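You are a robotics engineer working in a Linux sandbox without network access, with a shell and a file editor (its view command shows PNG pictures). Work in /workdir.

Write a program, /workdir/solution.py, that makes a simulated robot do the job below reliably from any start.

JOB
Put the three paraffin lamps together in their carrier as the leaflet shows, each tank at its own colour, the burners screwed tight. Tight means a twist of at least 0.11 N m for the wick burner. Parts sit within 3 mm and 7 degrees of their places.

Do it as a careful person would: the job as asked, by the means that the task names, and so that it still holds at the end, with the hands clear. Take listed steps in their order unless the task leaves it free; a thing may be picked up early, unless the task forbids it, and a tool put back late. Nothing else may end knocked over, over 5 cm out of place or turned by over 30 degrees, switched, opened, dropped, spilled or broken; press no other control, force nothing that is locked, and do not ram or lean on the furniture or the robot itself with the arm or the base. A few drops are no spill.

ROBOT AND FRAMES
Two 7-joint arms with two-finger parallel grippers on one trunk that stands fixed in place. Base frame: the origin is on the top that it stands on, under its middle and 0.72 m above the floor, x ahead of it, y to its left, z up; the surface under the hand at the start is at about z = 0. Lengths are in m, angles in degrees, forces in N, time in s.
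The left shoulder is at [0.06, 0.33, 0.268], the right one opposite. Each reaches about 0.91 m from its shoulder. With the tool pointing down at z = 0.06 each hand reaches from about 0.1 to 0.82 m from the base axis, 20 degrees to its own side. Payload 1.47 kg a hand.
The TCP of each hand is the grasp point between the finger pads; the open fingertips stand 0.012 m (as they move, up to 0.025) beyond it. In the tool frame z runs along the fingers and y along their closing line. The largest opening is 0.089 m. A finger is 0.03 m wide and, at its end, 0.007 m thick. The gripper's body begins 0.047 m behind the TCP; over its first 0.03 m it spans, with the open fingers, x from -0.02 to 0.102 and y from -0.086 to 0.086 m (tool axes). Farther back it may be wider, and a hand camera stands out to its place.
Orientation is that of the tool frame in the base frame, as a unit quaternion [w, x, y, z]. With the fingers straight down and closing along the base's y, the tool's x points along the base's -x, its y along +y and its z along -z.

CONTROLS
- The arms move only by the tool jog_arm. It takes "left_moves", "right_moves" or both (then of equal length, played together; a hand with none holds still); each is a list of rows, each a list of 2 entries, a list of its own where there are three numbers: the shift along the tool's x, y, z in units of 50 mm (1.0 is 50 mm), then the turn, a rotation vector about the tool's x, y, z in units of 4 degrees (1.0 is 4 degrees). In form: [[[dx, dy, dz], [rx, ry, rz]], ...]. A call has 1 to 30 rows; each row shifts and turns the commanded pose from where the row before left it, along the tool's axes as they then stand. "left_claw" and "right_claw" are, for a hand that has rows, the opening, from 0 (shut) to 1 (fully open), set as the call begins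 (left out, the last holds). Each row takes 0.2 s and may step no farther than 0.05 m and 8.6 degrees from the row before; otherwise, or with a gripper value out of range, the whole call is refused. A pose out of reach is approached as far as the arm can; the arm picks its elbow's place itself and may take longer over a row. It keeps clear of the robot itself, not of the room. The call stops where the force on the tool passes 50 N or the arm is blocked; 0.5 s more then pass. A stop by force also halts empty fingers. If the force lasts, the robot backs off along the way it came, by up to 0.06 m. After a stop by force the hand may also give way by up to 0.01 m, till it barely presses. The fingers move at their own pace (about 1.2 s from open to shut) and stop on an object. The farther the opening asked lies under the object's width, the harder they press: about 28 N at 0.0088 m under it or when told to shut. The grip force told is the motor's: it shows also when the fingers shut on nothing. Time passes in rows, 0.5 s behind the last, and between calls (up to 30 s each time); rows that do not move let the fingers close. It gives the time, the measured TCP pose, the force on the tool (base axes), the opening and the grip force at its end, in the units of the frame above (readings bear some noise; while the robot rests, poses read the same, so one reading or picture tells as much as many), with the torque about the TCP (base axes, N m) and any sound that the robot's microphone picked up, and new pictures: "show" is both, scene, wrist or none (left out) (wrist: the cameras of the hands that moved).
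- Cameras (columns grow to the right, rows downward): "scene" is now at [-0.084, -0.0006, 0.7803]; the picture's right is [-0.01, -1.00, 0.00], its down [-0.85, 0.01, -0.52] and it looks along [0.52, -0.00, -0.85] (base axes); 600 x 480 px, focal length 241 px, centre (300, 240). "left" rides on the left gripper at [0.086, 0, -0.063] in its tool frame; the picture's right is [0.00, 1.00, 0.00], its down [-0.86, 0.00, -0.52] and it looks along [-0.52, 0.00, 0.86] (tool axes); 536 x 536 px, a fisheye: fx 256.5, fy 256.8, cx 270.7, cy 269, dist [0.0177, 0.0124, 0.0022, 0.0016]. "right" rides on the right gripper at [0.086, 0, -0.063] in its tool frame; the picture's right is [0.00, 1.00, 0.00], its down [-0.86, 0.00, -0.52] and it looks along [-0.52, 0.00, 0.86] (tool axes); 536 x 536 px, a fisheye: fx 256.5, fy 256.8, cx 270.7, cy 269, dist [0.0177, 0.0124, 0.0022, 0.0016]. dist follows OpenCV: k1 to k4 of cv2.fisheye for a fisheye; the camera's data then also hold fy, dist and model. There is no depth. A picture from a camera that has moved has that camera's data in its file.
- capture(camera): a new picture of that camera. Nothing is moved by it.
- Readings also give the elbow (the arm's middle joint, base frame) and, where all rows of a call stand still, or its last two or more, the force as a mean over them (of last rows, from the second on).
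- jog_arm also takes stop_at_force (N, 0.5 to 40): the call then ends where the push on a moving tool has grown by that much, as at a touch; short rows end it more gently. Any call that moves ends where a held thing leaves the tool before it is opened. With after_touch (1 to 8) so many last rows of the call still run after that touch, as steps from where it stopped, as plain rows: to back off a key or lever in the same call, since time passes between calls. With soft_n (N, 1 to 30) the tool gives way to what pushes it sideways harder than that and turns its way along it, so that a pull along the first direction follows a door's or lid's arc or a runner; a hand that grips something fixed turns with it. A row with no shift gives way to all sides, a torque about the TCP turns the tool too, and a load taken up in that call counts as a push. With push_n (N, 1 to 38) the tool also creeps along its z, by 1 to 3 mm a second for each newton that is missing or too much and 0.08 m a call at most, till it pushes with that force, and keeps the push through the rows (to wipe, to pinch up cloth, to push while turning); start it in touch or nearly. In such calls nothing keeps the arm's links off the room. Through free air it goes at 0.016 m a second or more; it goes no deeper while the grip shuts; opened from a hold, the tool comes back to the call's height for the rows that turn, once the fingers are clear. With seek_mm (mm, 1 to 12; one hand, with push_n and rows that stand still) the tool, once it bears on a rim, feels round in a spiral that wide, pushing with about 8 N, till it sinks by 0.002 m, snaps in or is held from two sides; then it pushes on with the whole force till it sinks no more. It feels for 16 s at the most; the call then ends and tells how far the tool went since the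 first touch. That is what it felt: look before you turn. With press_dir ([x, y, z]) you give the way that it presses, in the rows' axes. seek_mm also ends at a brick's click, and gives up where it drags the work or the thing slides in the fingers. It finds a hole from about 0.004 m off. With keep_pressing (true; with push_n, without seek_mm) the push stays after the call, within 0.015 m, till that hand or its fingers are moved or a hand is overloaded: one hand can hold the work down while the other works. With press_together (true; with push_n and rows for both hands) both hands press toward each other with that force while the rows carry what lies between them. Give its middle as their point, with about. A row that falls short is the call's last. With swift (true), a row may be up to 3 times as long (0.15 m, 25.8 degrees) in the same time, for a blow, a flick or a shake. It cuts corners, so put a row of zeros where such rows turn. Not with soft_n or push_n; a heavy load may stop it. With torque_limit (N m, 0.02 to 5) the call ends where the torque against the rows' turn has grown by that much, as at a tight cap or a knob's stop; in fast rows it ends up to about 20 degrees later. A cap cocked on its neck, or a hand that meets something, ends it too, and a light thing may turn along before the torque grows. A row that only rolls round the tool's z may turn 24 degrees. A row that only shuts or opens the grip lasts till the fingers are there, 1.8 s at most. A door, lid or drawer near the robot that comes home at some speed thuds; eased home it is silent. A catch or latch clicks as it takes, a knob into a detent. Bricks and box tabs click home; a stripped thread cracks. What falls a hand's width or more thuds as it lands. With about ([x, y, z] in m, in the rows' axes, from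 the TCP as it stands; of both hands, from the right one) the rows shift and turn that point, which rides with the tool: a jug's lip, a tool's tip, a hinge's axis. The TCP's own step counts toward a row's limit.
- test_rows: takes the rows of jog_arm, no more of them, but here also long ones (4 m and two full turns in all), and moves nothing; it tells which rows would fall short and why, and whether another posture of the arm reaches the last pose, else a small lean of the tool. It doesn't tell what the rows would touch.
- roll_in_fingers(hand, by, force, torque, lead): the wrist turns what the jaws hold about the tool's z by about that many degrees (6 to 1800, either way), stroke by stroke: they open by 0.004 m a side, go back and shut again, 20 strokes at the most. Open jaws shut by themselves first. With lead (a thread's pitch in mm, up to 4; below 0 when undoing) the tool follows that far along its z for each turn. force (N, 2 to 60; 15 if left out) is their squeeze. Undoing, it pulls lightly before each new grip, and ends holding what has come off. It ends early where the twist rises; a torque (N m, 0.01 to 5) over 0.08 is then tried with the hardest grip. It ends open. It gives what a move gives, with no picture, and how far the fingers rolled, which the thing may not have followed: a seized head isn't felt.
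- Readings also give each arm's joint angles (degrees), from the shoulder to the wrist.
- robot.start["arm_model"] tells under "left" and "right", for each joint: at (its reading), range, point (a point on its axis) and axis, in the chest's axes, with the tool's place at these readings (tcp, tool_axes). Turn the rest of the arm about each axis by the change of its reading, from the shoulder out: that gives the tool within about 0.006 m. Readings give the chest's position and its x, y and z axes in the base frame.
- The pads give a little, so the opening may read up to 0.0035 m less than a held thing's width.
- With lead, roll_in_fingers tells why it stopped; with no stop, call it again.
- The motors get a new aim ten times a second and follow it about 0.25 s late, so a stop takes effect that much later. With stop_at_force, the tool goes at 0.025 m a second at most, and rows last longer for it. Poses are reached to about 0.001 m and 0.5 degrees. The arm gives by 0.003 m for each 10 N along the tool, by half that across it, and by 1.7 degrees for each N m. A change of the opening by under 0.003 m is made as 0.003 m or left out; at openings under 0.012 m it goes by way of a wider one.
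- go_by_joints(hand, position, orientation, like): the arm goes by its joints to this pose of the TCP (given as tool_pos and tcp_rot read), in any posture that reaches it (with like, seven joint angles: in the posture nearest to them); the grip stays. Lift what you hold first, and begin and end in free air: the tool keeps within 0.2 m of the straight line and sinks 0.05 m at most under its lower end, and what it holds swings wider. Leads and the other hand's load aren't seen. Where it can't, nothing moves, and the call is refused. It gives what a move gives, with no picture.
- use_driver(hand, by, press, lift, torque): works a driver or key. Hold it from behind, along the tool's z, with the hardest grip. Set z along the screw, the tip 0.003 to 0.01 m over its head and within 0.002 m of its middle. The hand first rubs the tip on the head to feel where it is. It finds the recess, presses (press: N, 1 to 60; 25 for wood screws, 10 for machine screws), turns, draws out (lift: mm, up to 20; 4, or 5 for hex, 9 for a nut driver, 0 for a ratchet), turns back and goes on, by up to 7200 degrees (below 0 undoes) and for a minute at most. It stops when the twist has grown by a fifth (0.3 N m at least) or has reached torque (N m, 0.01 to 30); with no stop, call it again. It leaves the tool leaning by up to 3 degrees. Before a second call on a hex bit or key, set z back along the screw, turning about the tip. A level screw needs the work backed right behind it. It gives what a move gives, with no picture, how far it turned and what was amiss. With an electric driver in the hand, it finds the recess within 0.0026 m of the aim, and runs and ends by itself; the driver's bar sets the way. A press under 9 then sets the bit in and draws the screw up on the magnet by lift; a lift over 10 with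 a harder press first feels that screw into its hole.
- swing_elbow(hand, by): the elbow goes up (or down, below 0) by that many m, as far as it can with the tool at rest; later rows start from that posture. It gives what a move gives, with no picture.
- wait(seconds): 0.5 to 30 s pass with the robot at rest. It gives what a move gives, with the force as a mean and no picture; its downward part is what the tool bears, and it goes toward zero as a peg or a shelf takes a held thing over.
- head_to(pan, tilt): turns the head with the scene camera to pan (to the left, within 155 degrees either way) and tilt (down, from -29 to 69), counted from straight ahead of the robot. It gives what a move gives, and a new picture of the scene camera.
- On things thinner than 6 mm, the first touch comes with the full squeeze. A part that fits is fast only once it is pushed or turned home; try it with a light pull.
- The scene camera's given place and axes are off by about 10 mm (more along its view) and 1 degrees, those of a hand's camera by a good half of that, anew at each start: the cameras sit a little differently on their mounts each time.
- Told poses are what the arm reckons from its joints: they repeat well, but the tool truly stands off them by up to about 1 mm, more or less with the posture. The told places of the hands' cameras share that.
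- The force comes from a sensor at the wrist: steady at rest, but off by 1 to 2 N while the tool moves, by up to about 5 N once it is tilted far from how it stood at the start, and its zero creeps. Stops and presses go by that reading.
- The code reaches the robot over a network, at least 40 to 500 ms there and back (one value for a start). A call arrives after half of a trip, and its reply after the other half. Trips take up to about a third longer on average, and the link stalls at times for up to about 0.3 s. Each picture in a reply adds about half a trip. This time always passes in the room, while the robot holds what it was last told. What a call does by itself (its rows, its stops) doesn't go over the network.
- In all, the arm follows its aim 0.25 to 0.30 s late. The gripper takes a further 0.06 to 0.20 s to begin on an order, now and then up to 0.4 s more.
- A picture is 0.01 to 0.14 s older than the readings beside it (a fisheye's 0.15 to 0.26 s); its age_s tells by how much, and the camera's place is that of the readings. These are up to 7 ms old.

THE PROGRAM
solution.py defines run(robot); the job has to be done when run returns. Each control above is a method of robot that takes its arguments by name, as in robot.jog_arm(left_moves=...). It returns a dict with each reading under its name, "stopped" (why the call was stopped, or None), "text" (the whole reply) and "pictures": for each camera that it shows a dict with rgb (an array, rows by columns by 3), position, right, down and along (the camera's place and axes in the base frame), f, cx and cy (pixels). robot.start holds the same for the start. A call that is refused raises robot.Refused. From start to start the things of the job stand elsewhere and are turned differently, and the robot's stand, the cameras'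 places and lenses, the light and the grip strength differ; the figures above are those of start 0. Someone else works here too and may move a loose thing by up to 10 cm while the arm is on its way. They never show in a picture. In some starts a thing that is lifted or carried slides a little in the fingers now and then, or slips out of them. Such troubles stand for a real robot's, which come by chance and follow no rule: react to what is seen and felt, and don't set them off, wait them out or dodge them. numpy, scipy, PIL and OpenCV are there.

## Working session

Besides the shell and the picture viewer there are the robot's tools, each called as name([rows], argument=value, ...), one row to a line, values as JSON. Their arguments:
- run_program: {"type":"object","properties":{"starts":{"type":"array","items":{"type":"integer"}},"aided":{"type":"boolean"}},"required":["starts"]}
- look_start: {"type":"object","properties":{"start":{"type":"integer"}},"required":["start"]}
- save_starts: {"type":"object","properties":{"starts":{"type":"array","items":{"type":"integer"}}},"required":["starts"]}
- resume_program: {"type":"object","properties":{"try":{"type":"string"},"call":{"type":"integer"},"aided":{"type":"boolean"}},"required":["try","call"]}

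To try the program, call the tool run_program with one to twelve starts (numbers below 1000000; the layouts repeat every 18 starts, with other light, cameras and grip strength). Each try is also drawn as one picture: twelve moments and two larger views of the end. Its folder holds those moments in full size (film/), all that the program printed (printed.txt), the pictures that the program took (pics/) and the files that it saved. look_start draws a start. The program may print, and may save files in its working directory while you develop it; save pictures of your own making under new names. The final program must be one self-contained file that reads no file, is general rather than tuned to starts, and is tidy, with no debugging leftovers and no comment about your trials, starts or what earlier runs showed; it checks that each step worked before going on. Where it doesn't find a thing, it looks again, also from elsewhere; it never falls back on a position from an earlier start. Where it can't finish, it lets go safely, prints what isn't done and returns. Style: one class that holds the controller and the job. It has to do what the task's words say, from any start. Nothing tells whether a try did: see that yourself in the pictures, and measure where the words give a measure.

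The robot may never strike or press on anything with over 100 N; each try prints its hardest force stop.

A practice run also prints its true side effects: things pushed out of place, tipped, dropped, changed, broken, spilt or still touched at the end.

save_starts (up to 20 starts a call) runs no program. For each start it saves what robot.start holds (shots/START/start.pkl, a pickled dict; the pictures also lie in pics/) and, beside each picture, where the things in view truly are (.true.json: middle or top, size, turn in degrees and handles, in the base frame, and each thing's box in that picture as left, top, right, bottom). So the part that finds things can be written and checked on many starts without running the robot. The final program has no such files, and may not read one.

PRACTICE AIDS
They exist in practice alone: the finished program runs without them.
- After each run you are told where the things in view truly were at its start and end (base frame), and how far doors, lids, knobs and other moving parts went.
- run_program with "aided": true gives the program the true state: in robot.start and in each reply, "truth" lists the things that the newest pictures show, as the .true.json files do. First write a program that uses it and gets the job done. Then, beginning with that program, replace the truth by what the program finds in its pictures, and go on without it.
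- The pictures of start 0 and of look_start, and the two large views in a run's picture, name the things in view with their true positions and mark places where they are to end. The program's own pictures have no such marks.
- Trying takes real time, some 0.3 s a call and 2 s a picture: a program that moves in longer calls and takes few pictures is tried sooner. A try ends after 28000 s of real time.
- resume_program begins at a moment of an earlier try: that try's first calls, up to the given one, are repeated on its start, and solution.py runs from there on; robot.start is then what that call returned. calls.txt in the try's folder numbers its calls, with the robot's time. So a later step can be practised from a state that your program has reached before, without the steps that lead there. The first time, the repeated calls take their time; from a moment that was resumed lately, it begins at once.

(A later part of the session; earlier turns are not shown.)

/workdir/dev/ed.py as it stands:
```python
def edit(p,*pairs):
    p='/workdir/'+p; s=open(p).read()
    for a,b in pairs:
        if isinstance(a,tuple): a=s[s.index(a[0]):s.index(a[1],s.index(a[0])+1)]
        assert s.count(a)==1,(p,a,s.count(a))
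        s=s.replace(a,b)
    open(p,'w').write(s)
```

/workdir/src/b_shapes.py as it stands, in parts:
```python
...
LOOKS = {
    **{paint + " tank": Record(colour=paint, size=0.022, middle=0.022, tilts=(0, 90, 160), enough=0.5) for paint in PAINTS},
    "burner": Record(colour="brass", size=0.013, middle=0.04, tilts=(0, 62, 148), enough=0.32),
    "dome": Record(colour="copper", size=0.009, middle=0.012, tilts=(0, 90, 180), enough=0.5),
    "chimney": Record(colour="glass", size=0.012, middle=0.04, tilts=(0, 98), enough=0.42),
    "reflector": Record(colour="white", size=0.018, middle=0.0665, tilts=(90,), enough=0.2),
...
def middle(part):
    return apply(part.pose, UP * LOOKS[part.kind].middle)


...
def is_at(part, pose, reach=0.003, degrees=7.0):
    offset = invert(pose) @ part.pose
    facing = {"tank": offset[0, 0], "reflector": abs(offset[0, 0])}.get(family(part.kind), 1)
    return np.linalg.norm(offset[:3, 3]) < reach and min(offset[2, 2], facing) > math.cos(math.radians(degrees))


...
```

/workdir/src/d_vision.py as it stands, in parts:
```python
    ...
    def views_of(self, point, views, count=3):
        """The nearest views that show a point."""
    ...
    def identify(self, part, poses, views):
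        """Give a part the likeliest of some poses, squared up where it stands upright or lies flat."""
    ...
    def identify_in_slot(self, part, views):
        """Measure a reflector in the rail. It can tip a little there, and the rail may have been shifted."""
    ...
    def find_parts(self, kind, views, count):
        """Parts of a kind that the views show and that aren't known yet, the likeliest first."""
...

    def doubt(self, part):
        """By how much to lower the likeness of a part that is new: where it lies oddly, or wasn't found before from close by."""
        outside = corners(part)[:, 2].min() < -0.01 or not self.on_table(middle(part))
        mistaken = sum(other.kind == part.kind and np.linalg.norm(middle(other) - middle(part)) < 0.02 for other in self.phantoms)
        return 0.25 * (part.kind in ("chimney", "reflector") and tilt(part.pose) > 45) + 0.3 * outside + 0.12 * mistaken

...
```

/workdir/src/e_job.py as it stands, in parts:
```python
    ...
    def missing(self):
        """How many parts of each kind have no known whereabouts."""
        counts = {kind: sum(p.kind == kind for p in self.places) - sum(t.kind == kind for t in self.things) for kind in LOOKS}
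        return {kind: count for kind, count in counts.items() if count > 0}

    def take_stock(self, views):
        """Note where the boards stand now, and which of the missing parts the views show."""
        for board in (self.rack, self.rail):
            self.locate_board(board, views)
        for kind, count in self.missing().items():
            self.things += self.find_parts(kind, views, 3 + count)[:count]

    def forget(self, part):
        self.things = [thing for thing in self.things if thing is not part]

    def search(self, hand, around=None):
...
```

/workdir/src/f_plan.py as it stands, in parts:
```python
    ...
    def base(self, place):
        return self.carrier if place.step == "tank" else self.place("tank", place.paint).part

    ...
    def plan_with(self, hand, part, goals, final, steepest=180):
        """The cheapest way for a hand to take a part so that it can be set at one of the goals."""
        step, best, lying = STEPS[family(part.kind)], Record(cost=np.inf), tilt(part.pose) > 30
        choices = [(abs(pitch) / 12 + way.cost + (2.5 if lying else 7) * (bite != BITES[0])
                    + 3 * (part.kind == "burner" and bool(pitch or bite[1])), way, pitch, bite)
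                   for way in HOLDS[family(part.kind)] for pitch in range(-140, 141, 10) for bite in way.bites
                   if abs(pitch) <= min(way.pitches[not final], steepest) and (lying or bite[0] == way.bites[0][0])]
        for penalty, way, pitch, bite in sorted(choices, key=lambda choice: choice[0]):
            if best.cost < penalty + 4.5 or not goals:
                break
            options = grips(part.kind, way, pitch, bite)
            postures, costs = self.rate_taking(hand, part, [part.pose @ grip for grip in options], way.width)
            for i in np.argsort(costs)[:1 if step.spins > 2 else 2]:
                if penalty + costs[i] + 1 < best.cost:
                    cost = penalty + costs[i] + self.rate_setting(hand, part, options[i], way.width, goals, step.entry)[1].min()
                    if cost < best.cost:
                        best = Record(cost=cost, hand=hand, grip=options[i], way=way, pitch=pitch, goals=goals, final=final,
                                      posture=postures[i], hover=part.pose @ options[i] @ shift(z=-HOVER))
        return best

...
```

```bash
cd /workdir; cat src/c_motion.py; cat dev/t_job.py; cat dev/ed.py; cat dev/replay.py
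```

```text
class LampJob:
    """The controller and the job."""

    def __init__(self, robot):
        self.robot = robot
        self.reading = robot.start
        self.random = np.random.default_rng(0)
        self.arms = {hand: self.build_arm(hand) for hand in HANDS}
        self.things = [Record(kind="stand", pose=np.eye(4))]
        self.room, self.carrier, self.rack, self.rail = (Record(kind=kind, pose=None)
                                                         for kind in ("room", "carrier", "rack", "rail"))
        self.places = [Record(step=step, paint=paint, kind=f"{paint} tank" if step == "tank" else step,
                              part=None, done=False, bumps=0, retakes=0, turned=0.0) for step in STEPS for paint in PAINTS]
        self.unexplored = True
        self.misses, self.phantoms = [], []
        self.held = {hand: None for hand in HANDS}
        self.mounts = {hand: self.told_mount(hand) for hand in HANDS}
        self.casts = {hand: [] for hand in HANDS}

    # Readings and commands

    def command(self, name, **arguments):
        self.reading = getattr(self.robot, name)(**arguments)
        return self.reading

    def tool(self, hand):
        w, x, y, z = self.reading[hand + "_tcp_rot"]
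        return nudge(np.r_[self.reading[hand + "_tool_pos"], Rotation.from_quat([x, y, z, w]).as_rotvec()])

    def joints(self, hand):
        return np.radians(self.reading[hand + "_joint angles"])

    def opening(self, hand):
        return float(np.clip(self.reading[hand + "_gripper_width"], 0, FULL_OPENING))

    def set_opening(self, hand, opening, **options):
        """Stand still while the fingers go to an opening, or stay as they are for None."""
        if opening is not None:
            options[hand + "_claw"] = float(np.clip(opening / FULL_OPENING, 0, 1))
        return self.command("jog_arm", **{hand + "_moves": [[[0, 0, 0], [0, 0, 0]]]}, **options)

    def glide(self, hand, *goals, step=0.025, **options):
        """Move the tool along straight lines through some poses. Tells whether it got there without being stopped."""
        poses = [self.tool(hand)]
        for start, goal in zip(poses + list(goals), goals):
            way = invert(start) @ goal
            swing = np.degrees(Rotation.from_matrix(way[:3, :3]).magnitude())
            most = 31 - len(poses) if goal is goals[-1] else 10
            count = min(int(max(np.linalg.norm(way[:3, 3]) / step, swing / 6)) + 1, most)
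            poses += [blend(start, goal, (i + 1) / count) for i in range(count)]
        steps = [invert(a) @ b for a, b in zip(poses, poses[1:])]
        rows = [[(s[:3, 3] / 0.05).tolist(), (Rotation.from_matrix(s[:3, :3]).as_rotvec(degrees=True) / 4).tolist()]
                for s in steps]
        return not self.command("jog_arm", **{hand + "_moves": rows}, **options)["stopped"]

    def rise(self, hand, by):
        return self.glide(hand, shift(z=by) @ self.tool(hand))

    # Kinematics

    def build_arm(self, hand):
        """Joint twists, balls that fill the links, and a table of postures to start searches from."""
        model, chest = self.robot.start["arm_model"][hand], np.array(self.robot.start["chest position"])
        points, axes = np.array(model["point"]) + chest, unit(np.array(model["axis"], float))
        twists = np.zeros((7, 4, 4))
        twists[:, :3, :3] = np.cross(np.eye(3), axes[:, None])
        twists[:, :3, 3] = -np.cross(axes, points)
        tool = shift(*(np.array(model["tcp"]) + chest))
        tool[:3, :3] = Rotation.from_matrix(np.array(model["tool_axes"]).T).as_matrix()
        shoulder, elbow, wrist, flange = points[[1, 3, 4, 6]]
        upper, fore = unit(points[2] - shoulder), axes[4] * np.sign((wrist - elbow) @ axes[4])
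        a, b, c = axes[[1, 3, 5]] * np.array([[1], [-1], [-1]]) * (1 if hand == "right" else -1)
        bend = wrist - 0.3425 * fore
        spine = [(shoulder * [1, 1, 0], 0, 0), (shoulder, 0, 0.05), (shoulder + 0.065 * a, 1, 0.052),
                 (shoulder + 0.06 * a + 0.118 * upper, 2, 0.052), (shoulder + 0.11 * upper - 0.005 * a, 2, 0.052),
                 (shoulder + 0.21 * upper, 2, 0.046),
                 (0.4 * elbow + 0.6 * (shoulder + 0.255 * upper) - 0.014 * b, 3, 0.046),
                 (elbow - 0.017 * b, 3, 0.046), (elbow + 0.068 * b, 3, 0.045), (bend + 0.098 * fore + 0.062 * b, 4, 0.043),
                 (bend + 0.09 * fore, 4, 0.045), (bend + 0.185 * fore, 4, 0.042),
                 (wrist + 0.05 * c - 0.085 * fore, 5, 0.033), (wrist + 0.048 * c, 5, 0.039), (wrist - 0.022 * c, 5, 0.042),
                 (flange - 0.1 * tool[:3, 2] - 0.006 * c, 6, 0.047), (flange, 6, 0.042)]
        balls = np.array([(*point, 1, radius + 0.005, link) for (p, _, _), (q, link, radius) in zip(spine, spine[1:])
                          for point in np.linspace(q, p, int(np.linalg.norm(q - p) / 0.045) + 1, endpoint=False)])
        arm = Record(at=np.radians(model["at"]), limits=np.radians(model["range"]).T, points=points, axes=axes,
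                     twists=twists, tool=tool, balls=balls[:, :4], radii=balls[:, 4], link=balls[:, 5].astype(int))
        seeds = self.random.normal([0, -0.2, 0, 2.1, 0, 1.3, 0], [1.2, 0.7, 0.7, 0.6, 0.9, 0.7, 0], (40000, 7))
        arm.seeds = seeds[np.all((seeds > arm.limits[0]) & (seeds < arm.limits[1]), 1)]
        arm.seed_tools = self.links(arm, arm.seeds)[:, 7] @ tool
        arm.seed_tree = cKDTree(np.c_[arm.seed_tools[:, :3, 3], 0.25 * arm.seed_tools[:, :3, 2]])
        return arm

    @staticmethod
    def links(arm, postures):
        """How each link has moved from the model's posture, for a batch of postures."""
        frames = np.tile(np.eye(4), (len(postures), 8, 1, 1))
        for j, twist in enumerate(arm.twists):
            a = (postures[:, j] - arm.at[j])[:, None, None]
            frames[:, j + 1] = frames[:, j] @ (np.eye(4) + np.sin(a) * twist + (1 - np.cos(a)) * (twist @ twist))
        return frames

    def solve(self, arm, goals, postures, rounds=14):
        """Damped inverse kinematics for a batch. Gives the postures and which of them reach their goals."""
        for _ in range(rounds):
            frames = self.links(arm, postures)
            tools = frames[:, 7] @ arm.tool
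            axes = np.einsum("njab,jb->nja", frames[:, :7, :3, :3], arm.axes)
            points = np.einsum("njab,jb->nja", frames[:, :7, :3, :3], arm.points) + frames[:, :7, :3, 3]
            twist = np.cross(tools[:, :3, :3], goals[:, :3, :3], axis=1).sum(2) / 2
            error = np.c_[goals[:, :3, 3] - tools[:, :3, 3], 0.3 * twist]
            jacobian = np.concatenate([np.cross(axes, tools[:, None, :3, 3] - points), 0.3 * axes], 2)
            normal = jacobian.transpose(0, 2, 1) @ jacobian + 2e-4 * np.eye(6)
            step = (jacobian @ np.linalg.solve(normal, error[..., None]))[..., 0]
            step *= 0.4 / np.maximum(np.abs(step).max(1, keepdims=True), 0.4)
            postures = np.clip(postures + step, arm.limits[0] + 0.03, arm.limits[1] - 0.03)
        return postures, np.abs(tools - goals).max((1, 2)) < 5e-4

    def seeds(self, hand, goals, count):
        arm = self.arms[hand]
        index = arm.seed_tree.query(np.c_[goals[:, :3, 3], 0.25 * goals[:, :3, 2]], count - 1)[1]
        present = np.broadcast_to(self.joints(hand), (len(goals), 1, 7))
        postures = np.concatenate([arm.seeds[index], present], 1)
        tools = (self.links(arm, postures.reshape(-1, 7))[:, 7] @ arm.tool).reshape(len(goals), count, 4, 4)
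        along = np.einsum("ksab,ka->ksb", tools[..., :3, :2], goals[:, :3, 0])
        roll = np.arctan2(along[..., 1], along[..., 0]) * np.sign(arm.axes[6] @ arm.tool[:3, 2])
        postures[..., 6] = (postures[..., 6] + roll + np.pi) % (2 * np.pi) - np.pi
        return postures.reshape(-1, 7)

    # Keeping clear

    def solids(self, without=()):
        """Everything on and around the table that isn't in a hand."""
        loose = [t for t in self.things if not any(t is u for u in (*without, *self.held.values()))]
        unknown = [box((-1, 1), (-1, 1), (0, 0.095))] if self.unexplored else []
        return [solid for thing in loose for solid in placed(thing.pose, SHAPES[thing.kind])] + unknown

    def surroundings(self, hand, without=(), parked=True):
        """What a hand has to keep clear of: the things, and the other arm as it stands or will stand when parked."""
        other = OTHER[hand]
        balls = self.robot_balls(other, np.r_[PARKED, self.joints(other)[6]] if parked else self.joints(other))
        return Record(solids=self.solids(without), balls=balls[balls[:, 3] > 0.01] + [0, 0, 0, 0.015])

    def hand_balls(self, hand, opening=None):
        """Balls that fill the gripper and what it holds, in the tool frame."""
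        balls = gripper_balls(self.opening(hand) if opening is None else opening)
        part = self.held[hand]
        if part is None:
            return balls
        load = [(*apply(part.grip @ s.pose, point), s.half.min()) for s in SHAPES[part.kind]
                for point in np.array(np.meshgrid(*[np.unique([h, 0, -h]) for h in s.half - s.half.min()])).reshape(3, -1).T]
        return np.vstack([balls, load])

    def robot_balls(self, hand, posture):
        """Balls that fill an arm and its gripper, in the base frame."""
        arm, balls = self.arms[hand], gripper_balls(self.opening(hand))
        frames = self.links(arm, posture[None])[0]
        tool = self.tool(hand) if np.array_equal(posture, self.joints(hand)) else frames[7] @ arm.tool
        return np.vstack([np.c_[np.einsum("mab,mb->ma", frames[arm.link, :3], arm.balls), arm.radii],
                          np.c_[apply(tool, balls[:, :3]), balls[:, 3]]])

    @staticmethod
    def room_at(centres, around, limit):
        """Free space around points, not told beyond the limit."""
        room, flat = distance(centres, around.solids, limit), centres.reshape(-1, 3).T.copy()
        outside = np.linalg.norm(around.balls[:, :3] - np.clip(around.balls[:, :3], flat.min(1), flat.max(1)), axis=1)
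        for ball in around.balls[outside < around.balls[:, 3] + limit]:
            room = np.minimum(room, np.linalg.norm(flat - ball[:3, None], axis=0).reshape(room.shape) - ball[3])
        return room

    def hand_gaps(self, tools, balls, around):
        """Free space around each ball of the hand, for a batch of tool poses."""
        return self.room_at(balls[:, :3] @ tools[:, :3, :3].transpose(0, 2, 1) + tools[:, None, :3, 3], around, 0.07) - balls[:, 3]

    def arm_gaps(self, arm, frames, around):
        """Free space around the moving links, toward the room, the other arm and the arm's own trunk."""
        centres = np.einsum("nmab,mb->nma", frames[:, arm.link, :3], arm.balls)
        moving, inner, outer = arm.link > 0, arm.link <= 2, arm.link >= 5
        elbow_play = 0.015 * np.isin(arm.link, (3, 4))
        gaps = self.room_at(centres[:, moving], around, 0.14) - (arm.radii + elbow_play)[moving]
        bulk = gripper_balls(FULL_OPENING)
        bulk = bulk[bulk[:, 3] > 0.01]
        tools = frames[:, 7] @ arm.tool
        ends = np.concatenate([centres[:, outer], bulk[:, :3] @ tools[:, :3, :3].transpose(0, 2, 1) + tools[:, None, :3, 3]], 1)
        own = (np.linalg.norm(ends[:, :, None] - centres[:, None, inner], axis=3) - arm.radii[inner]).min(2)
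        return np.c_[gaps, own - np.r_[arm.radii[outer], bulk[:, 3] + 0.02]]

    def rate(self, hand, paths, balls, around, margin=0.001, tries=14):
        """Best postures for each candidate path of tool poses, and its cost (infinite where it can't be done)."""
        arm, paths = self.arms[hand], np.array(paths)
        count, length = paths.shape[:2]
        if count > 100:
            halves = [self.rate(hand, half, balls, around, margin, tries) for half in np.array_split(paths, 2)]
            return [np.concatenate(results) for results in zip(*halves)]
        best, costs, free = np.zeros((count, length, 7)), np.full(count, np.inf), np.arange(count)
        for tested in (balls[balls[:, 3] > 0.01], balls):
            gaps = self.hand_gaps(paths[free].reshape(-1, 4, 4), tested, around).reshape(len(free), -1)
            free, gaps = free[gaps.min(1) > margin], gaps[gaps.min(1) > margin]
            if len(free) == 0:
                return best, costs
        closeness = np.exp(-gaps / np.tile(0.002 + 0.3 * balls[:, 3], length))
        costs[free] = 3 * closeness.max(1) + 0.2 * closeness.sum(1) / length
        postures, chain, strain = self.seeds(hand, paths[free, 0], tries), [], 0
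        for i in range(length):
            postures, reached = self.solve(arm, np.repeat(paths[free, i], tries, 0), postures, 8 if i else 16)
            room = self.arm_gaps(arm, self.links(arm, postures), around).min(1)
            slack = np.minimum(postures - arm.limits[0], arm.limits[1] - postures)
            here = (6 * np.exp(-np.maximum(room, 0) / 0.015) + 4 * np.exp(-slack / 0.08).sum(1)
                    + 0.3 * postures[:, 2] ** 2 + 0.1 * postures[:, 4] ** 2 + 2 * np.exp(-(postures[:, 5] / 0.3) ** 2))
            strain = np.maximum(strain, np.where(reached & (room > 0.004) & (slack.min(1) > 0.05), here, np.inf))
            chain.append(postures)
        strain = strain + 0.12 * np.abs(chain[0] - self.joints(hand)) @ [2, 2, 2, 2, 2, 2, 1]
        pick = np.arange(len(free)) * tries + strain.reshape(-1, tries).argmin(1)
        best[free], costs[free] = np.stack(chain, 1)[pick], costs[free] + strain[pick]
        return best, costs

    def route(self, hand, goal, samples, margin):
        """Postures that lead to the goal posture by straight moves of the joints, or None."""
        arm, around, balls = self.arms[hand], self.surroundings(hand, parked=False), self.hand_balls(hand)
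        start = self.joints(hand)

        def gaps(postures):
            frames = self.links(arm, postures)
            tools = frames[:, 7] @ arm.tool
            return np.c_[self.hand_gaps(tools, balls, around), self.arm_gaps(arm, frames, around)], tools

        end_gaps, ends = gaps(np.array([start, goal]))
        steepest = angle(ends[:, :3, 2], -UP).max() + (15 if self.held[hand] else 60)

        def is_free(a, b):
            postures = np.linspace(a, b, int(np.abs(b - a).max() / 0.03) + 2)
            room, tools = gaps(postures)
            away = np.abs(postures[:, None] - [start, goal]).max(2)[..., None]
            needed = np.minimum(margin, (end_gaps - 0.002 + 0.02 * away).min(1))
            return np.all(room > needed) and angle(tools[:, :3, 2], -UP).max() < steepest

        if is_free(start, goal):
            return [goal]
        shares = np.r_[0, 1, 0, 1, self.random.uniform(0, 1, samples)]
        spread = np.r_[0, 0, 0, 0, self.random.uniform(0, 0.12, samples)]
        lifts = np.r_[0.06, 0.06, 0.15, 0.15, self.random.uniform(0.03, 0.3, samples)]
        seeds = start + shares[:, None] * (goal - start) + 5 * spread[:, None] * self.random.normal(size=(len(shares), 7))
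        goals = self.links(arm, seeds)[:, 7] @ arm.tool
        for pose, share, wide, lift in zip(goals, shares, spread, lifts):
< truncated lines 244-261 >
...p(way, way[1:])):
                if edge not in cleared:
                    cleared[edge] = is_free(*nodes[list(edge)])
                if not cleared[edge]:
                    break
            else:
                return list(nodes[way[1:]])
        return None

    def travel(self, hand, goal):
        """Go to a posture through free air, in hops short enough to stay on the checked way."""
        arm, finer = self.arms[hand], 1
        for samples, margin in ((30, 0.018), (100, 0.018), (100, 0.012), (200, 0.008)):
            way = self.route(hand, goal, samples, margin)
            if way is None:
                continue
            try:
                for a, b in zip([self.joints(hand)] + way, way):
                    hops = finer * (int(np.max(np.abs(b - a) / [1, 0.8, 1, 0.8, 1.2, 1, 2.6])) + 1)
                    for posture in np.linspace(a, b, hops + 1)[1:]:
                        pose = self.links(arm, posture[None])[0, 7] @ arm.tool
                        x, y, z, w = Rotation.from_matrix(pose[:3, :3]).as_quat().tolist()
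                        if self.command("go_by_joints", hand=hand, position=pose[:3, 3].tolist(), orientation=[w, x, y, z],
                                        like=np.degrees(posture).tolist())["stopped"]:
                            return False
                return True
            except self.robot.Refused:
                finer *= 2
                self.rise(hand, 0.02)
        return False

    def go_to_best(self, hand, poses, penalties=0.0, margin=0.012):
        """Go to the most convenient of several tool poses. Gives its index, or None."""
        self.park(OTHER[hand])
        postures, costs = self.rate(hand, [[pose] for pose in poses], self.hand_balls(hand), self.surroundings(hand), margin)
        costs = costs + penalties
        for i in np.argsort(costs)[:4]:
            if np.isfinite(costs[i]) and self.travel(hand, postures[i, 0]):
                return i
        return None

    def park(self, hand):
        """Raise an arm out of the other's way, with its shoulder turned to the back."""
        return self.is_parked(hand) or self.travel(hand, np.r_[PARKED, self.joints(hand)[6]])

    def is_parked(self, hand):
        return np.abs(PARKED - self.joints(hand)[:6])[[1, 3, 5]].max() < 0.05

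    # dev
import pickle, time, traceback
np.set_printoptions(precision=4,suppress=True,linewidth=200)
def kind_of(t):
    n=t['name']
    if 'rail' in n or 'rack' in n or 'board' in n: return None
    return n.split()[0]+' tank' if 'tank' in n else 'burner' if 'wick' in n else 'dome' if 'dome' in n else 'chimney' if 'glass' in n else 'reflector' if 'reflector' in n else 'carrier' if 'carrier' in n else None
CEN=dict(tank=[.0053,0,.023],burner=[0,0,.03],dome=[0,0,.0125],chimney=[0,0,.048],reflector=[0,0,.0465],carrier=[0,0,.026])
CAMERA_MOUNT = np.array([[0, -0.8556, -0.5176, 0.0864], [1, 0, 0, 0], [0, -0.5176, 0.8556, -0.0632], [0, 0, 0, 1]])
def mm(v): return '['+' '.join('%.1f'%(x*1e3) for x in v)+']'
def six(d): return mm(d[:3,3])+'<'+' '.join('%.1f'%x for x in Rotation.from_matrix(d[:3,:3]).as_rotvec(degrees=True))+'>'
class Logged(LampJob):
    limit=1700
    def __init__(s,robot):
        s.log=open('log.txt','w'); s.snaps=open('snaps.pkl','wb'); s.t0=time.time(); s.ncall=0; s.truth=robot.start.get('truth') or []; s.errors=0; s.story=[]
        super().__init__(robot); pickle.dump(robot.start,s.snaps)
    def note(s,*a): print(*a,file=s.log); s.log.flush()
    def say(s,*a): s.note('**',*a); s.story.append(' '.join(map(str,a)))
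    def command(s,name,**k):
        if s.reading.get('clock',0)>s.limit: s.limit=1e9; raise Stuck('time')
        t=time.time(); h=k.get('hand') or k.get('camera') or ('left' if 'left_moves' in k else 'right'); s.ncall+=1
        try: o=super().command(name,**k)
        except s.robot.Refused as e:
            s.say('REFUSED',s.ncall,name); s.note(h,'from',s.reading[h+'_joint angles'],'to',np.round(k.get('like',[]),1).tolist(),np.round(k.get('position',[]),3),str(e)[:300]); raise
        r=s.reading; extra={a:(round(b,3) if isinstance(b,float) else b) for a,b in k.items() if a not in('hand','position','orientation','like','camera') and not a.endswith('_moves')}
        s.truth=o.get('truth') or s.truth; off=np.abs(np.array(k['like'])-r[h+'_joint angles']).max() if 'like' in k else 0
        s.note(' ',s.ncall,'%.1f'%r['clock'],name[:4],h[0],r[h+'_tool_pos'],np.round(r[h+'_joint angles']).astype(int).tolist(),'w',r[h+'_gripper_width'],'F',r[h+'_contact_force'],extra or '','OFF %s'%np.round(k['like']).astype(int).tolist() if off>12 else '',(o.get('stopped') or '')[:160],[(a,b) for a,b in o.items() if 'sound' in a or 'hear' in a] or '')
        if name=='roll_in_fingers' or 'heard' in o['text'] or 'thud' in o['text']: s.note('TEXT',o['text'][:900].replace('\n',' '))
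        if o.get('stopped') and 'as much as was asked' not in o['stopped'] and name!='roll_in_fingers': s.say('STOPPED',s.ncall,name,o['stopped'][:70])
        if o.get('pictures'):
            for hand,p in o['pictures'].items():
                cv2.imwrite('p%04d.png'%s.ncall,np.ascontiguousarray(p['rgb'][:,:,::-1]))
                pickle.dump(dict(call=s.ncall,hand=hand,pic={a:b for a,b in p.items() if a!='rgb'},truth=o.get('truth'),reading={a:b for a,b in r.items() if a not in('pictures','truth','text')},
                    things=[vars(t) for t in s.things],held={a:[i for i,t in enumerate(s.things) if t is b] for a,b in s.held.items()},mounts=s.mounts,stack=[f.name for f in traceback.extract_stack()[-7:-1]]),s.snaps); s.snaps.flush()
        return o
    def true(s,part,pose=None,frame=None):
        pose=part.pose if pose is None else pose; c=apply(pose,CEN[family(part.kind)]); T=[t for t in s.truth if kind_of(t)==part.kind]
        if not T: return 'unseen'
        t=min(T,key=lambda t:np.linalg.norm(t['centre']-c)); d=t['centre']-c
        return 'true-est '+mm(d if frame is None else d@frame[:3,:3])+' tilt %d/%.1f yaw %d/%.1f'%(t['tilt'],tilt(pose),t['yaw'],heading(pose[:3,0])-90)
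    def survey(s):
        super().survey(); s.note('SURVEY',s.missing(),[six(invert(CAMERA_MOUNT)@s.mounts[h]) for h in HANDS])
        for t in s.things[1:]: s.note('   ',t.kind,six(t.pose),round(getattr(t,'likeness',0),2))
        if s.missing(): s.say('missing',s.missing())
    def plan(s,part,place,hands):
        t=time.process_time(); p=super().plan(part,place,hands)
        s.note('PLAN',part.kind,middle(part).round(3),'tilt %.0f'%tilt(part.pose),p and(p.hand,'pitch',p.pitch,'cost %.1f'%p.cost,p.final,'w%.0f'%(p.way.width*1e3)),'cpu %.1f'%(time.process_time()-t))
        if p is None: s.say('NOPLAN',s.ncall,part.kind)
        return p
    def travel(s,h,g):
        r=super().travel(h,g)
        if not r: s.say('NOROUTE',s.ncall,h); s.note(np.degrees(g).round())
        return r
    def identify(s,part,poses,views):
        r=super().identify(part,poses,views)
        if not s.unexplored: s.note('IDENT',part.kind,'%.2f'%part.likeness,s.true(part))
        return r
    def search(s,*a): s.say('SEARCH',s.ncall,s.missing()); super().search(*a); s.say('->',s.ncall,s.missing())
    def grasp(s,part,plan):
        r=super().grasp(part,plan); T=s.tool(plan.hand)
        s.note('GRASP',r,s.opening(plan.hand),r and six(part.grip@plan.grip),r and s.true(part,T@part.grip,T))
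        if not r: s.say('MISSED',s.ncall,part.kind)
        return r
    def measure_held(s,view):
        part=s.held[view.hand]; g=part.grip; before=s.true(part,view.tool@g,view.tool); super().measure_held(view); c=CEN[family(part.kind)]
        s.note('HELD',part.kind,'prior:',before,'| moved',mm(apply(part.grip,c)-apply(g,c)),'foot',mm(part.grip[:3,3]-g[:3,3]),'like %.2f'%s.likeness(part,part.pose,[view]),'swung %.1f'%angle(g[:3,2],part.grip[:3,2]))
        if angle(g[:3,2],part.grip[:3,2])>1.5: s.say('swung',s.ncall,part.kind,'%.0f'%angle(g[:3,2],part.grip[:3,2]))
    def measure_base(s,place,view):
        b=s.base(place); P=b.pose; r=super().measure_base(place,view)
        s.note('BASE',b.kind,r,six(invert(level(P))@level(b.pose)),'like %.2f'%s.likeness(b,b.pose,[view]),s.true(b))
        if not r: s.say('CARRIER MOVED',s.ncall)
        return r
    def lower(s,hand,goal,entry,push):
        g0=super().lower(hand,goal,entry,push); g=-0.099 if g0 is None else g0; part=s.held[hand]; s.note('LOWER',part.kind,'gap %.1f'%(g*1e3),'off',mm(((s.tool(hand)@part.grip)-goal)[:2,3]),s.true(part,s.tool(hand)@part.grip))
        if g>STEPS[family(part.kind)].slack or g0 is None: s.say('rim',s.ncall,family(part.kind),'%.0f'%(g*1e3))
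        return g0
    def screw(s,hand,place):
        z=s.tool(hand)[2,3]; r=super().screw(hand,place); s.note('SCREW',r,place.turned,'sank %.1f'%((z-s.tool(hand)[2,3])*1e3))
        if not r: s.say('NOT TIGHT',s.ncall)
        return r
    def is_seated(s,place,part,view):
        n=s.ncall; r=super().is_seated(place,part,view); s.note('CONFIRM',place.paint,part.kind,r,six(invert(s.seat(place))@part.pose),'like %.2f'%s.likeness(part,part.pose,[view]),s.true(part,s.seat(place)))
        if not r or s.ncall>n: s.say('confirm',s.ncall,part.kind,r)
        return r
    def retake(s,place): s.say('RETAKE',s.ncall,place.paint,place.step); super().retake(place)
    def take_off(s,place): s.note('TAKEOFF',place.paint,bool(place.part)); super().take_off(place)
    def push_aside(s,part): s.say('PUSH',s.ncall,part.kind); super().push_aside(part)
    def stands_upright(s,seat,view):
        r=super().stands_upright(seat,view); s.note('TIPPED',not r,s.true(Record(kind='reflector',pose=seat)))
        if not r: s.say('tipped',s.ncall)
        return r
    def identify_in_slot(s,part,views):
        r=super().identify_in_slot(part,views); s.note('SLOT','%.2f'%part.likeness,s.true(part)); return r
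    def has_lost(s,hand):
        k=s.held[hand].kind
        if s.opening(hand)<0.5*s.held[hand].width: s.say('LOST',s.ncall,k)
        return super().has_lost(hand)
    def install(s,part,place):
        s.note('INSTALL',place and place.paint,part.kind,s.reading['clock'])
        try: super().install(part,place)
        except (Stuck,s.robot.Refused): raise
        except Exception:
            s.errors+=1; s.say('ERROR',s.ncall,traceback.format_exc()[-400:])
            if s.errors>2 or any(s.held.values()): raise Stuck('errors')
def run(robot):
    j=Logged(robot)
    try: j.run()
    finally: print('real',round(time.time()-j.t0),'sim',j.reading['clock'],'calls',j.ncall,'; '.join(j.story)[:900])
def edit(p,*pairs):
    p='/workdir/'+p; s=open(p).read()
    for a,b in pairs:
        if isinstance(a,tuple): a=s[s.index(a[0]):s.index(a[1],s.index(a[0])+1)]
        assert s.count(a)==1,(p,a,s.count(a))
        s=s.replace(a,b)
    open(p,'w').write(s)
import sys; sys.path.insert(0,'/workdir/dev')
from draw import *
import copy,types
exec(src(),globals())
CEN=dict(tank=[.0053,0,.023],burner=[0,0,.03],dome=[0,0,.0125],chimney=[0,0,.048],reflector=[0,0,.0465],carrier=[0,0,.026])
CAMERA_MOUNT = np.array([[0, -0.8556, -0.5176, 0.0864], [1, 0, 0, 0], [0, -0.5176, 0.8556, -0.0632], [0, 0, 0, 1]])
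def kind_of(t):
    n=t['name']
    if 'rail' in n or 'rack' in n or 'board' in n: return None
    return n.split()[0]+' tank' if 'tank' in n else 'burner' if 'wick' in n else 'dome' if 'dome' in n else 'chimney' if 'glass' in n else 'reflector' if 'reflector' in n else 'carrier' if 'carrier' in n else None
def mm(v): return '['+' '.join('%.1f'%(x*1e3) for x in v)+']'
def six(d): return mm(d[:3,3])+'<'+' '.join('%.1f'%x for x in Rotation.from_matrix(d[:3,:3]).as_rotvec(degrees=True))+'>'
class Run:
    def __init__(s,name):
        s.dir=glob.glob(f'/workdir/runs/{name}')[0]; f=open(s.dir+'/snaps.pkl','rb'); L=[]
        try:
            while 1: L.append(pickle.load(f))
        except EOFError: pass
        s.start=L[0]; s.snaps=L[1:]; P=[p for p in sorted(glob.glob(s.dir+'/pics/*.png')) if not os.path.basename(p).startswith('000')]
        for a in s.snaps: a['file']=s.dir+'/p%04d.png'%a['call']
        s.by={a['call']:a for a in s.snaps}; s.j=None
    def rgb(s,c): return cv2.imread(s.by[c]['file'])[:,:,::-1].copy()
    def job(s,c):
        a=s.by[c]
        if s.j is None:
            class R:
                start=s.start
                class Refused(Exception): pass
            s.j=LampJob(R()); s.told=dict(s.j.mounts); s.cal=None
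        j=s.j; j.reading=a['reading']; j.things=[Record(**t) for t in copy.deepcopy(a['things'])]; j.mounts=dict(s.cal or a.get('mounts') or {h:s.told[h]@a['correction'][h] for h in HANDS}); j.unexplored=False
        j.held={h:(j.things[i[0]] if i else None) for h,i in a['held'].items()}
        for t in j.things:
            if t.kind in('room','carrier','rack','rail'): setattr(j,t.kind,t)
        return j
    def view(s,c):
        a=s.by[c]; j=s.j; r=j.reading; j.reading=a['reading']; v=j.make_view(a['hand'],dict(a['pic'],rgb=s.rgb(c))); j.reading=r; return v
    def recalibrate(s):
        first=next(a['call'] for a in s.snaps if 'install' in a['stack'] or 'approach' in a['stack'] or len(a['things'])>6); j=s.job(first); j.mounts=dict(s.told); j.things=j.things[:4]; out={}
        for h in ('right','left'):
            V=[s.view(a['call']) for a in s.snaps if a['hand']==h and a['call']<first]
            j.carrier.pose=out[h]=j.fit(j.carrier,j.carrier.pose,V,[10,10,0.01,0.01,0.01,3],(30,20,12,8,5,3,2,1,1),calibrate=h); out[h+'like']=j.likeness(j.carrier,j.carrier.pose,V[-4:])
        s.cal=dict(j.mounts); return out
    def truth(s,c,kind,near=None):
        T=[t for t in s.by[c]['truth'] if kind_of(t)==kind]
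        return T if near is None else min(T,key=lambda t:np.linalg.norm(np.array(t['centre'])-near)) if T else None
def true_pose(t):
    k=family(kind_of(t)); return shift(*t['centre'])@turn('z',t['yaw']+90)@shift(*-np.array(CEN[k]))
def crop(view,point,half=0.05,size=300,draw=(),job=None,maps=None):
    c=project(view,np.asarray(point)); r=half/np.linalg.norm(point-view.pose[:3,3])*view.focal[0]; k=size/2/r
    M=np.array([[k,0,size/2-k*c[0]],[0,k,size/2-k*c[1]]]); base=view.rgb if maps is None else np.dstack([view.maps[COLOURS.index(m)] for m in maps])
    im=cv2.warpAffine(base,M,(size,size),flags=cv2.INTER_CUBIC)
    for kind,pose,col in draw:
        p,o,_=outline(kind,apply(invert(pose),view.pose[:3,3])); px=project(view,apply(pose,p))@M[:,:2].T+M[:,2]
        for x,y in px: cv2.circle(im,(int(round(x)),int(round(y))),1,col,-1)
    return im
def full(run,c):
    """A job at a call, with its rail and with the places filled from the things that sit in them."""
    j=run.job(c); j.misses=[]
    j.rail=next((t for t in j.things if t.kind=='rail'),None)
    for p in j.places: p.part=None; p.done=False
    for p in j.places:
        if p.step=='tank' or j.place('tank',p.paint).part:
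            for t in j.things:
                if t.kind==p.kind and is_at(t,j.seat(p),0.005,10): p.part=t; p.done=True
    return j
```

```bash
cd /workdir; cat dev/lg.sh; cat /tmp/p1.py; cat dev/sim.py
```

```text
#!/bin/bash
# usage: lg.sh run from to [all]
f=$(ls -d /workdir/runs/$1*)/log.txt
awk -v a=$2 -v b=$3 '/^  [0-9]+ [0-9.]+ /{n=$1} n>=a&&n<=b' $f | sed -e 's/true-est/t-e/g; s/ | reading-view.*//; s/; the commanded pose.*//; s/the push on the tool grew by as much as was asked.*/TOUCH/; s/  */ /g' | { [ -z "$4" ] && grep -v '^ [0-9]* [0-9.]* ' || cat; } | cut -c1-${W:-230}
exec(open('/workdir/dev/replay.py').read())
import time
for name,kind in (('018_start88','dome'),('020_start124','dome'),('020_start116','dome'),('020_start125','dome')):
    R=Run(name); c=next(a['call'] for a in R.snaps if a['hand']=='right' and 'approach' in a['stack'] and a['call']>150); j=full(R,c)
    for p in j.loose_parts():
        if p.kind in('dome','chimney'):
            t=time.time(); pl=j.plan(p,j.place('dome','green'),j.hands_for(p))
            print(name,c,p.kind,middle(p).round(3),round(tilt(p.pose)),pl and (pl.hand,pl.pitch,round(pl.cost,1),pl.final,mm(invert(pl.grip)[:3,:3]@np.array(pl.way.middle)+invert(pl.grip)[:3,3])),round(time.time()-t,1))
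import sys; sys.path.insert(0,'/workdir/dev')
from draw import *
exec(src(),globals())
from mock import Mock
import time
CAMERA_MOUNT = np.array([[0, -0.8556, -0.5176, 0.0864], [1, 0, 0, 0], [0, -0.5176, 0.8556, -0.0632], [0, 0, 0, 1]])
RGB={'red':(170,25,30),'green':(30,130,70),'blue':(50,80,170),'brass':(205,165,40),'copper':(175,80,40),'black':(15,12,10),'white':(215,215,215),'board':(165,120,95),'rim':(200,200,200),None:(120,85,65)}
class Sim(Mock):
    def __init__(s,n,events=()):
        super().__init__(n%18); s.events=dict(events); s.rng=np.random.default_rng(n); s.hold={h:None for h in HANDS}; s.grasps=0; s.pics=0
        s.world=[Record(**d) for d in pickle.load(open(f'/workdir/dev/world{n}.pkl','rb'))]; s.car=s.world[2]
        for t in s.world:
            if t.kind in LOOKS and tilt(t.pose)<8 and 'tank' not in t.kind: t.pose=level(t.pose)
            if t.kind=='burner' and tilt(t.pose)<8: t.pose[2,3]=0.011
        s.err={h:nudge(s.rng.normal(size=6)*[.003,.003,.003,.005,.005,.005]) for h in HANDS}; s.rays={}; s.cams=s.start['pictures']
        s.job=LampJob(s); s.start=dict(s.start,pictures={h:s.picture(h) for h in HANDS})
    def pose(s,h):
        w,x,y,z=s.r[h+'_tcp_rot']; return nudge(np.r_[s.r[h+'_tool_pos'],Rotation.from_quat([x,y,z,w]).as_rotvec()])
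    def picture(s,h):
        p=dict(s.cams[h]); T=s.pose(h); told=T@CAMERA_MOUNT; C=told@s.err[h]; s.pics+=1
        if h not in s.rays:
            g=np.stack(np.meshgrid(np.arange(536.),np.arange(536.)),-1).reshape(-1,2); d=(g-[p['cx'],p['cy']])/[p['f'],p['fy']]; r=np.linalg.norm(d,axis=1); a=np.linspace(0,1.7,500)
            th=np.interp(r,a*np.polyval(np.r_[p['dist'][::-1],1],a**2),a); s.rays[h]=np.c_[unit(d)*np.sin(th)[:,None],np.cos(th)].astype(np.float32)
        R=s.rays[h]@C[:3,:3].T; eye=C[:3,3]; z=np.where(R[:,2]<0,-eye[2]/np.minimum(R[:,2],-1e-6),9); im=np.where(z[:,None]<2,[[205,170,125]],[[70,75,60]]).astype(np.float32)
        v=Record(pose=C,lens=np.r_[p['dist'][::-1],1],focal=np.array([p['f'],p['fy']]),centre=np.array([p['cx'],p['cy']]))
        for t in sorted(s.world,key=lambda t:t.kind=='chimney'):
            if t.kind in('room','stand'): continue
            c=mesh(t.kind).corners; m=apply(t.pose,(c.min(0)+c.max(0))/2)-eye; rad=np.linalg.norm(np.ptp(c,axis=0))/2
            I=np.flatnonzero((m@m-np.maximum(R@m,0)**2<rad**2))
            for i in np.array_split(I,len(I)//8000+1):
                if not len(i): continue
                D=depths(t.kind,apply(invert(t.pose),eye),R[i]@t.pose[:3,:3]); d=D.min(1); k=D.argmin(1); ok=d<z[i]
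                if t.kind=='chimney': im[i[ok]]*=[0.72,0.8,0.8]; continue
                im[i[ok]]=np.array([RGB[q.colour] for q in SHAPES[t.kind]])[k[ok]]; z[i[ok]]=d[ok]
        im=im.reshape(536,536,3).astype(np.uint8); a=np.linspace(0,6.29,40)
        for t in s.world:
            if t.kind in('chimney','reflector'):
                P=np.c_[.0136*np.cos(a),.0136*np.sin(a),0*a+.096] if t.kind=='chimney' else np.c_[0*a,.0262*np.cos(a),.0665+.0262*np.sin(a)]
                cv2.polylines(im,[(project(v,apply(t.pose,P))*16).round().astype(np.int32)],True,(235,240,240),2,cv2.LINE_AA,4)
        for b in gripper_balls(s.r[h+'_gripper_width'])[:]:
            q=apply(T,b[:3]); d=np.linalg.norm(q-eye)
            if d>1.6*b[3]: cv2.circle(im,tuple(project(v,q).round().astype(int).tolist()),int(b[3]/d*256),(20,20,22),-1)
        im=(cv2.GaussianBlur(im,(0,0),0.7)+s.rng.normal(size=im.shape)*2).clip(0,255).astype(np.uint8); s.last=im
        p.update(rgb=im,position=told[:3,3].tolist(),right=told[:3,0].tolist(),down=told[:3,1].tolist(),along=told[:3,2].tolist()); return p
    def seats(s,kind):
        st=STEPS[family(kind)]
        if 'tank' in kind: return [s.car.pose@shift(y=y)@st.seat for y in POCKETS.values()]
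        return [t.pose@st.seat for t in s.world if family(t.kind)=='tank' and getattr(t,'seated',0)]
    def sync(s):
        s.r['stopped']=None; s.r['pictures']={}
        for h in HANDS:
            if s.hold[h]: s.hold[h].pose=s.pose(h)@s.hold[h].grip
    def go_by_joints(s,hand,**k):
        before=s.pose(hand); super().go_by_joints(hand,**k); s.sync(); t=s.hold[hand]; e=s.events.get(s.grasps)
        if t and e in('drop','lie','slide'):
            s.events.pop(s.grasps); print('   EVENT',e,t.kind)
            if e=='slide': t.grip=shift(z=0.004)@t.grip; s.sync()
            else:
                s.drop(t,blend(before,s.pose(hand),0.4)[:2,3],e=='lie'); s.hold[hand]=None; s.r[hand+'_gripper_width']=0.0; s.r['stopped']='the thing left the fingers'
        if not t and e=='move':
            t=min([t for t in s.world if t.kind in LOOKS and not getattr(t,'seated',0) and t.kind!='reflector'],key=lambda t:np.linalg.norm(middle(t)-s.pose(hand)[:3,3]))
            if np.linalg.norm(middle(t)-s.pose(hand)[:3,3])<0.13: s.events.pop(s.grasps); print('   EVENT move',t.kind); s.drop(t,middle(t)[:2],False)
        if not t and e=='carrier':
            s.events.pop(s.grasps); print('   EVENT carrier'); d=shift(-0.03,0.04)@s.car.pose@turn('z',8)@invert(s.car.pose)
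            for u in s.world:
                if u is s.car or getattr(u,'seated',0): u.pose=d@u.pose
        return s.r
    def drop(s,t,xy,lie):
        so=[q for u in s.world if u is not t and u.kind!='room' for q in placed(u.pose,SHAPES[u.kind])]
        for i in range(300):
            a=s.rng.uniform(0,7); p=xy+s.rng.uniform(0.04,0.1+i/2000)*np.array([np.cos(a),np.sin(a)])
            if distance(np.r_[p,0][None],so)[0]>0.045 and abs(p[1]-s.car.pose[1,3])<0.55: break
        P=[q for q in resting_poses(t.kind,p,0) if (tilt(q)>5)==(lie or t.kind in('burner','reflector'))]; t.pose=P[s.rng.integers(len(P))]; print('     now at',t.pose[:3,3],round(tilt(t.pose)))
    def jog_arm(s,show=None,stop_at_force=None,**k):
        h='left' if 'left_moves' in k else 'right'; w0=s.r[h+'_gripper_width']; super().jog_arm(**k); s.sync(); t=s.hold[h]
        if h+'_claw' in k and k[h+'_claw']==0 and not t:
            for u in s.world:
                if u.kind in LOOKS:
                    g=invert(s.pose(h))@u.pose; ways=HOLDS[family(u.kind)]
                    f=family(u.kind); way=ways[{'tank':int(abs(g[1,0])>0.7),'burner':int(abs(g[1,2])>0.7),'reflector':int(abs(g[1,0])<0.7)}.get(f,0)]
                    q=apply(g,np.array(way.middle,float)); big=0.022*(f=='reflector' or way.width==0.0114)
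                    if abs(q[0])<0.014+big*0.3 and abs(q[1])<0.012 and -0.01<q[2]<0.027+big and w0>way.width and not s.hold[h]:
                        u.grip=shift(y=-q[1])@g; s.hold[h]=u; s.r[h+'_gripper_width']=way.width; s.grasps+=1; s.sync()
        elif h+'_claw' in k and t and k[h+'_claw']==0: s.r[h+'_gripper_width']=w0
        elif h+'_claw' in k and t and k[h+'_claw']*.089>w0:
            s.hold[h]=None; t.seated=0
            for S in s.seats(t.kind):
                if np.linalg.norm((S-t.pose)[:3,3])<0.0025: t.seated=1
        elif stop_at_force and t:
            st=STEPS[family(t.kind)]; lift=-apply(t.pose,mesh(t.kind).corners)[:,2].min()
            for S in s.seats(t.kind):
                d=np.linalg.norm((S-t.pose)[:2,3])
                if d<0.02: lift=S[2,3]-t.pose[2,3]+(0.005*(t.kind=='burner') if d<(0.0015 if t.kind in('chimney','reflector') else 0.003) else st.entry)
            if lift>0: s.r[h+'_tool_pos']=(np.array(s.r[h+'_tool_pos'])+lift*UP).tolist(); s.sync(); s.r['stopped']='the force changed by as much as was asked'
        if show: s.r['pictures']={h:s.picture(h)}
        return s.r
    def roll_in_fingers(s,hand,**k):
        s.r=dict(s.r); s.r[hand+'_tool_pos']=(np.array(s.r[hand+'_tool_pos'])-0.005*UP).tolist(); s.sync(); s.hold[hand].seated=1; s.hold[hand]=None; s.r[hand+'_gripper_width']+=0.008
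        s.r['text']='the twist rose to the torque asked for'; s.r['fingers rolled']=1080; return s.r
class J(LampJob):
    def install(s,part,place):
        t=time.time(); n=s.robot.pics; super().install(part,place); print(' ',place and place.paint,part.kind,'OK' if place and place.part else '--',s.robot.pics-n,end=';',flush=True)
    def plan(s,part,place,hands):
        r=super().plan(part,place,hands)
        if r is None:
            print(' NOPLAN',part.kind,middle(part).round(3),round(tilt(part.pose)),round(heading(part.pose[:3,2])),hands,end='')
            pickle.dump(([vars(t) for t in s.things],s.reading,[i for i,t in enumerate(s.things) if t is part][0],s.seat(place)),open(f'/tmp/noplan{sys.argv[1]}.pkl','wb'))
        return r
    def travel(s,h,g):
        r=super().travel(h,g)
        if not r: print(' NOROUTE',h,np.degrees(s.joints(h)).round(),np.degrees(g).round(),end='')
        return r
    def search(s,*a): print(' SEARCH',s.missing(),end=''); super().search(*a); print(' ->',s.missing())
    def survey(s):
        super().survey(); print(' survey',s.missing(),[round(np.abs(invert(CAMERA_MOUNT)@s.mounts[h]-s.robot.err[h]).max()*1e3,1) for h in HANDS])
if __name__=='__main__':
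    m=Sim(int(sys.argv[1]),eval(sys.argv[2]) if len(sys.argv)>2 else ()); save('a.png',m.last); j=J(m); m.job=j; t0=time.time(); j.run()
    print('seated',sum(getattr(t,'seated',0) for t in m.world),'calls',m.n,'pics',m.pics,'cpu',round(time.time()-t0))
```

```bash
cd /workdir; export OMP_NUM_THREADS=1 OPENBLAS_NUM_THREADS=1; cat > /tmp/e1.py <<'EOF'
exec(open('dev/ed.py').read())
edit('src/f_plan.py',
("""                   if abs(pitch) <= min(way.pitches[not final], steepest) and (lying or bite[0] == way.bites[0][0])]
""","""                   if abs(pitch) <= min(way.pitches[not final], steepest)
                   and (lying or bite == way.bites[0] or bite[0] == way.bites[0][0] and not final)]
"""),
('''        """The cheapest way for a hand to take a part so that it can be set at one of the goals."""
''','''        """The cheapest way for a hand to take a part so that it can be set at one of the goals.

        An upright part is held deep between the fingers and, where it goes straight to its seat, in their middle.
        """
'''))
edit('src/d_vision.py',
("""    def doubt(self, part):
""",'''    def find_in_seat(self, place, views):
        """A list with the part, if the views show one, that has fallen into a seat which counts as free."""
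        seat = self.seat(place)
        part = Record(kind=place.kind, pose=seat, tries=0)
        close = self.views_of(middle(part), views)
        if any(other.kind == part.kind and is_at(other, seat, 0.02, 90) for other in self.things):
            return []
        part = self.identify_in_slot(part, close) if part.kind == "reflector" else self.identify(part, [seat], close)
        return [part] if part.likeness - self.doubt(part) > LOOKS[part.kind].enough and is_at(part, seat, 0.012, 20) else []

    def doubt(self, part):
'''))
edit('src/e_job.py',
("""            self.things += self.find_parts(kind, views, 3 + count)[:count]
""","""            self.things += self.find_parts(kind, views, 3 + count)[:count]
        for place in self.places:
            if place.kind in self.missing() and self.base(place):
                self.things += self.find_in_seat(place, views)
"""))
EOF
python3 /tmp/e1.py; python3 /tmp/p1.py; grep -l SEARCH runs/01[78]*/log.txt runs/020*/log.txt | while read f; do echo $f; grep -E '\*\* (SEARCH|->|LOST)' $f | head -12 | tr '\n' ';'; echo; done
```

```text
018_start88 198 dome [ 0.513 -0.374  0.014] 0 ('right', 0, np.float64(4.6), True, '[0.0 0.0 16.8]') 0.2
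018_start88 198 dome [ 0.32  -0.421  0.019] 0 ('right', -10, np.float64(13.1), False, '[-10.0 0.0 16.8]') 1.9
018_start88 198 chimney [ 0.344 -0.307  0.048] 0 ('right', 0, np.float64(3.5), True, '[0.0 0.0 16.7]') 0.2
018_start88 198 chimney [ 0.354 -0.233  0.048] 0 ('right', 0, np.float64(3.5), True, '[0.0 0.0 16.7]') 0.2
018_start88 198 chimney [ 0.587 -0.368  0.041] 0 ('right', 0, np.float64(2.7), True, '[0.0 0.0 16.7]') 0.2
020_start124 200 dome [ 0.512 -0.375  0.012] 0 ('right', 0, np.float64(5.4), True, '[0.0 0.0 16.8]') 0.4
020_start124 200 dome [ 0.318 -0.421  0.018] 0 ('right', -10, np.float64(12.9), False, '[-10.0 0.0 16.8]') 2.1
020_start124 200 chimney [ 0.343 -0.307  0.049] 0 ('right', 0, np.float64(3.2), True, '[0.0 0.0 16.7]') 0.2
020_start124 200 chimney [ 0.354 -0.233  0.047] 0 ('right', 0, np.float64(3.3), True, '[0.0 0.0 16.7]') 0.1
020_start124 200 chimney [ 0.586 -0.368  0.041] 0 ('right', 0, np.float64(3.4), True, '[0.0 0.0 16.7]') 0.1
020_start116 171 dome [ 0.2   -0.548  0.013] 0 ('right', 0, np.float64(5.8), True, '[0.0 0.0 16.8]') 0.4
020_start116 171 dome [ 0.133 -0.46   0.012] 0 ('right', -20, np.float64(7.3), False, '[-0.0 0.0 16.8]') 2.2
020_start116 171 dome [ 0.337 -0.285  0.02 ] 0 ('right', 0, np.float64(4.8), True, '[0.0 0.0 16.8]') 0.2
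020_start116 171 chimney [ 0.299 -0.354  0.048] 0 ('right', 0, np.float64(3.3), True, '[0.0 0.0 16.7]') 0.2
020_start116 171 chimney [ 0.532 -0.402  0.04 ] 0 ('right', 0, np.float64(2.9), True, '[0.0 0.0 16.7]') 0.2
020_start116 171 chimney [ 0.528 -0.328  0.04 ] 0 ('right', 0, np.float64(3.4), True, '[0.0 0.0 16.7]') 0.2
020_start125 176 dome [ 0.178 -0.45   0.013] 0 ('right', -20, np.float64(6.0), False, '[-0.0 0.0 16.8]') 2.4
020_start125 176 dome [ 0.29 -0.35  0.02] 0 ('right', 0, np.float64(6.9), True, '[0.0 0.0 16.8]') 0.3
020_start125 176 dome [ 0.405 -0.295  0.02 ] 0 ('right', 0, np.float64(4.5), True, '[0.0 0.0 16.8]') 0.1
020_start125 176 chimney [ 0.351 -0.353  0.048] 0 ('right', 0, np.float64(3.1), True, '[0.0 0.0 16.7]') 0.1
020_start125 176 chimney [ 0.582 -0.311  0.025] 100 ('right', 80, np.float64(15.1), False, '[0.0 0.0 16.7]') 9.8
020_start125 176 chimney [ 0.401 -0.15   0.038] 0 ('right', 0, np.float64(2.7), True, '[0.0 0.0 16.7]') 0.2
runs/018_start103/log.txt
** SEARCH 228 {'dome': 1};** -> 235 {};
runs/018_start78/log.txt
** SEARCH 103 {'red tank': 1};** -> 108 {};** LOST 250 dome;** SEARCH 251 {'dome': 1};** -> 256 {};
runs/018_start79/log.txt
** LOST 93 red tank;** SEARCH 95 {'red tank': 1};** -> 99 {};** LOST 342 chimney;** SEARCH 343 {'chimney': 1};** -> 348 {};
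runs/018_start84/log.txt
** LOST 64 blue tank;** SEARCH 65 {'blue tank': 1};** -> 70 {};** SEARCH 92 {'burner': 1};** -> 97 {};
runs/018_start88/log.txt
** LOST 61 blue tank;** SEARCH 62 {'blue tank': 1};** -> 66 {};
runs/018_start89/log.txt
** SEARCH 76 {'green tank': 1};** -> 80 {};** SEARCH 417 {'chimney': 1};** -> 423 {};
runs/020_start113/log.txt
** SEARCH 221 {'dome': 1};** -> 226 {};
runs/020_start116/log.txt
** LOST 202 dome;** SEARCH 203 {'dome': 1};** -> 258 {'dome': 1};** SEARCH 1164 {'dome': 1};
runs/020_start119/log.txt
** SEARCH 96 {'green tank': 1};** -> 100 {};
runs/020_start122/log.txt
** SEARCH 79 {'green tank': 1};** -> 84 {};
runs/020_start124/log.txt
** SEARCH 62 {'blue tank': 1};** -> 66 {};
runs/020_start125/log.txt
** SEARCH 75 {'green tank': 1};** -> 79 {};
```

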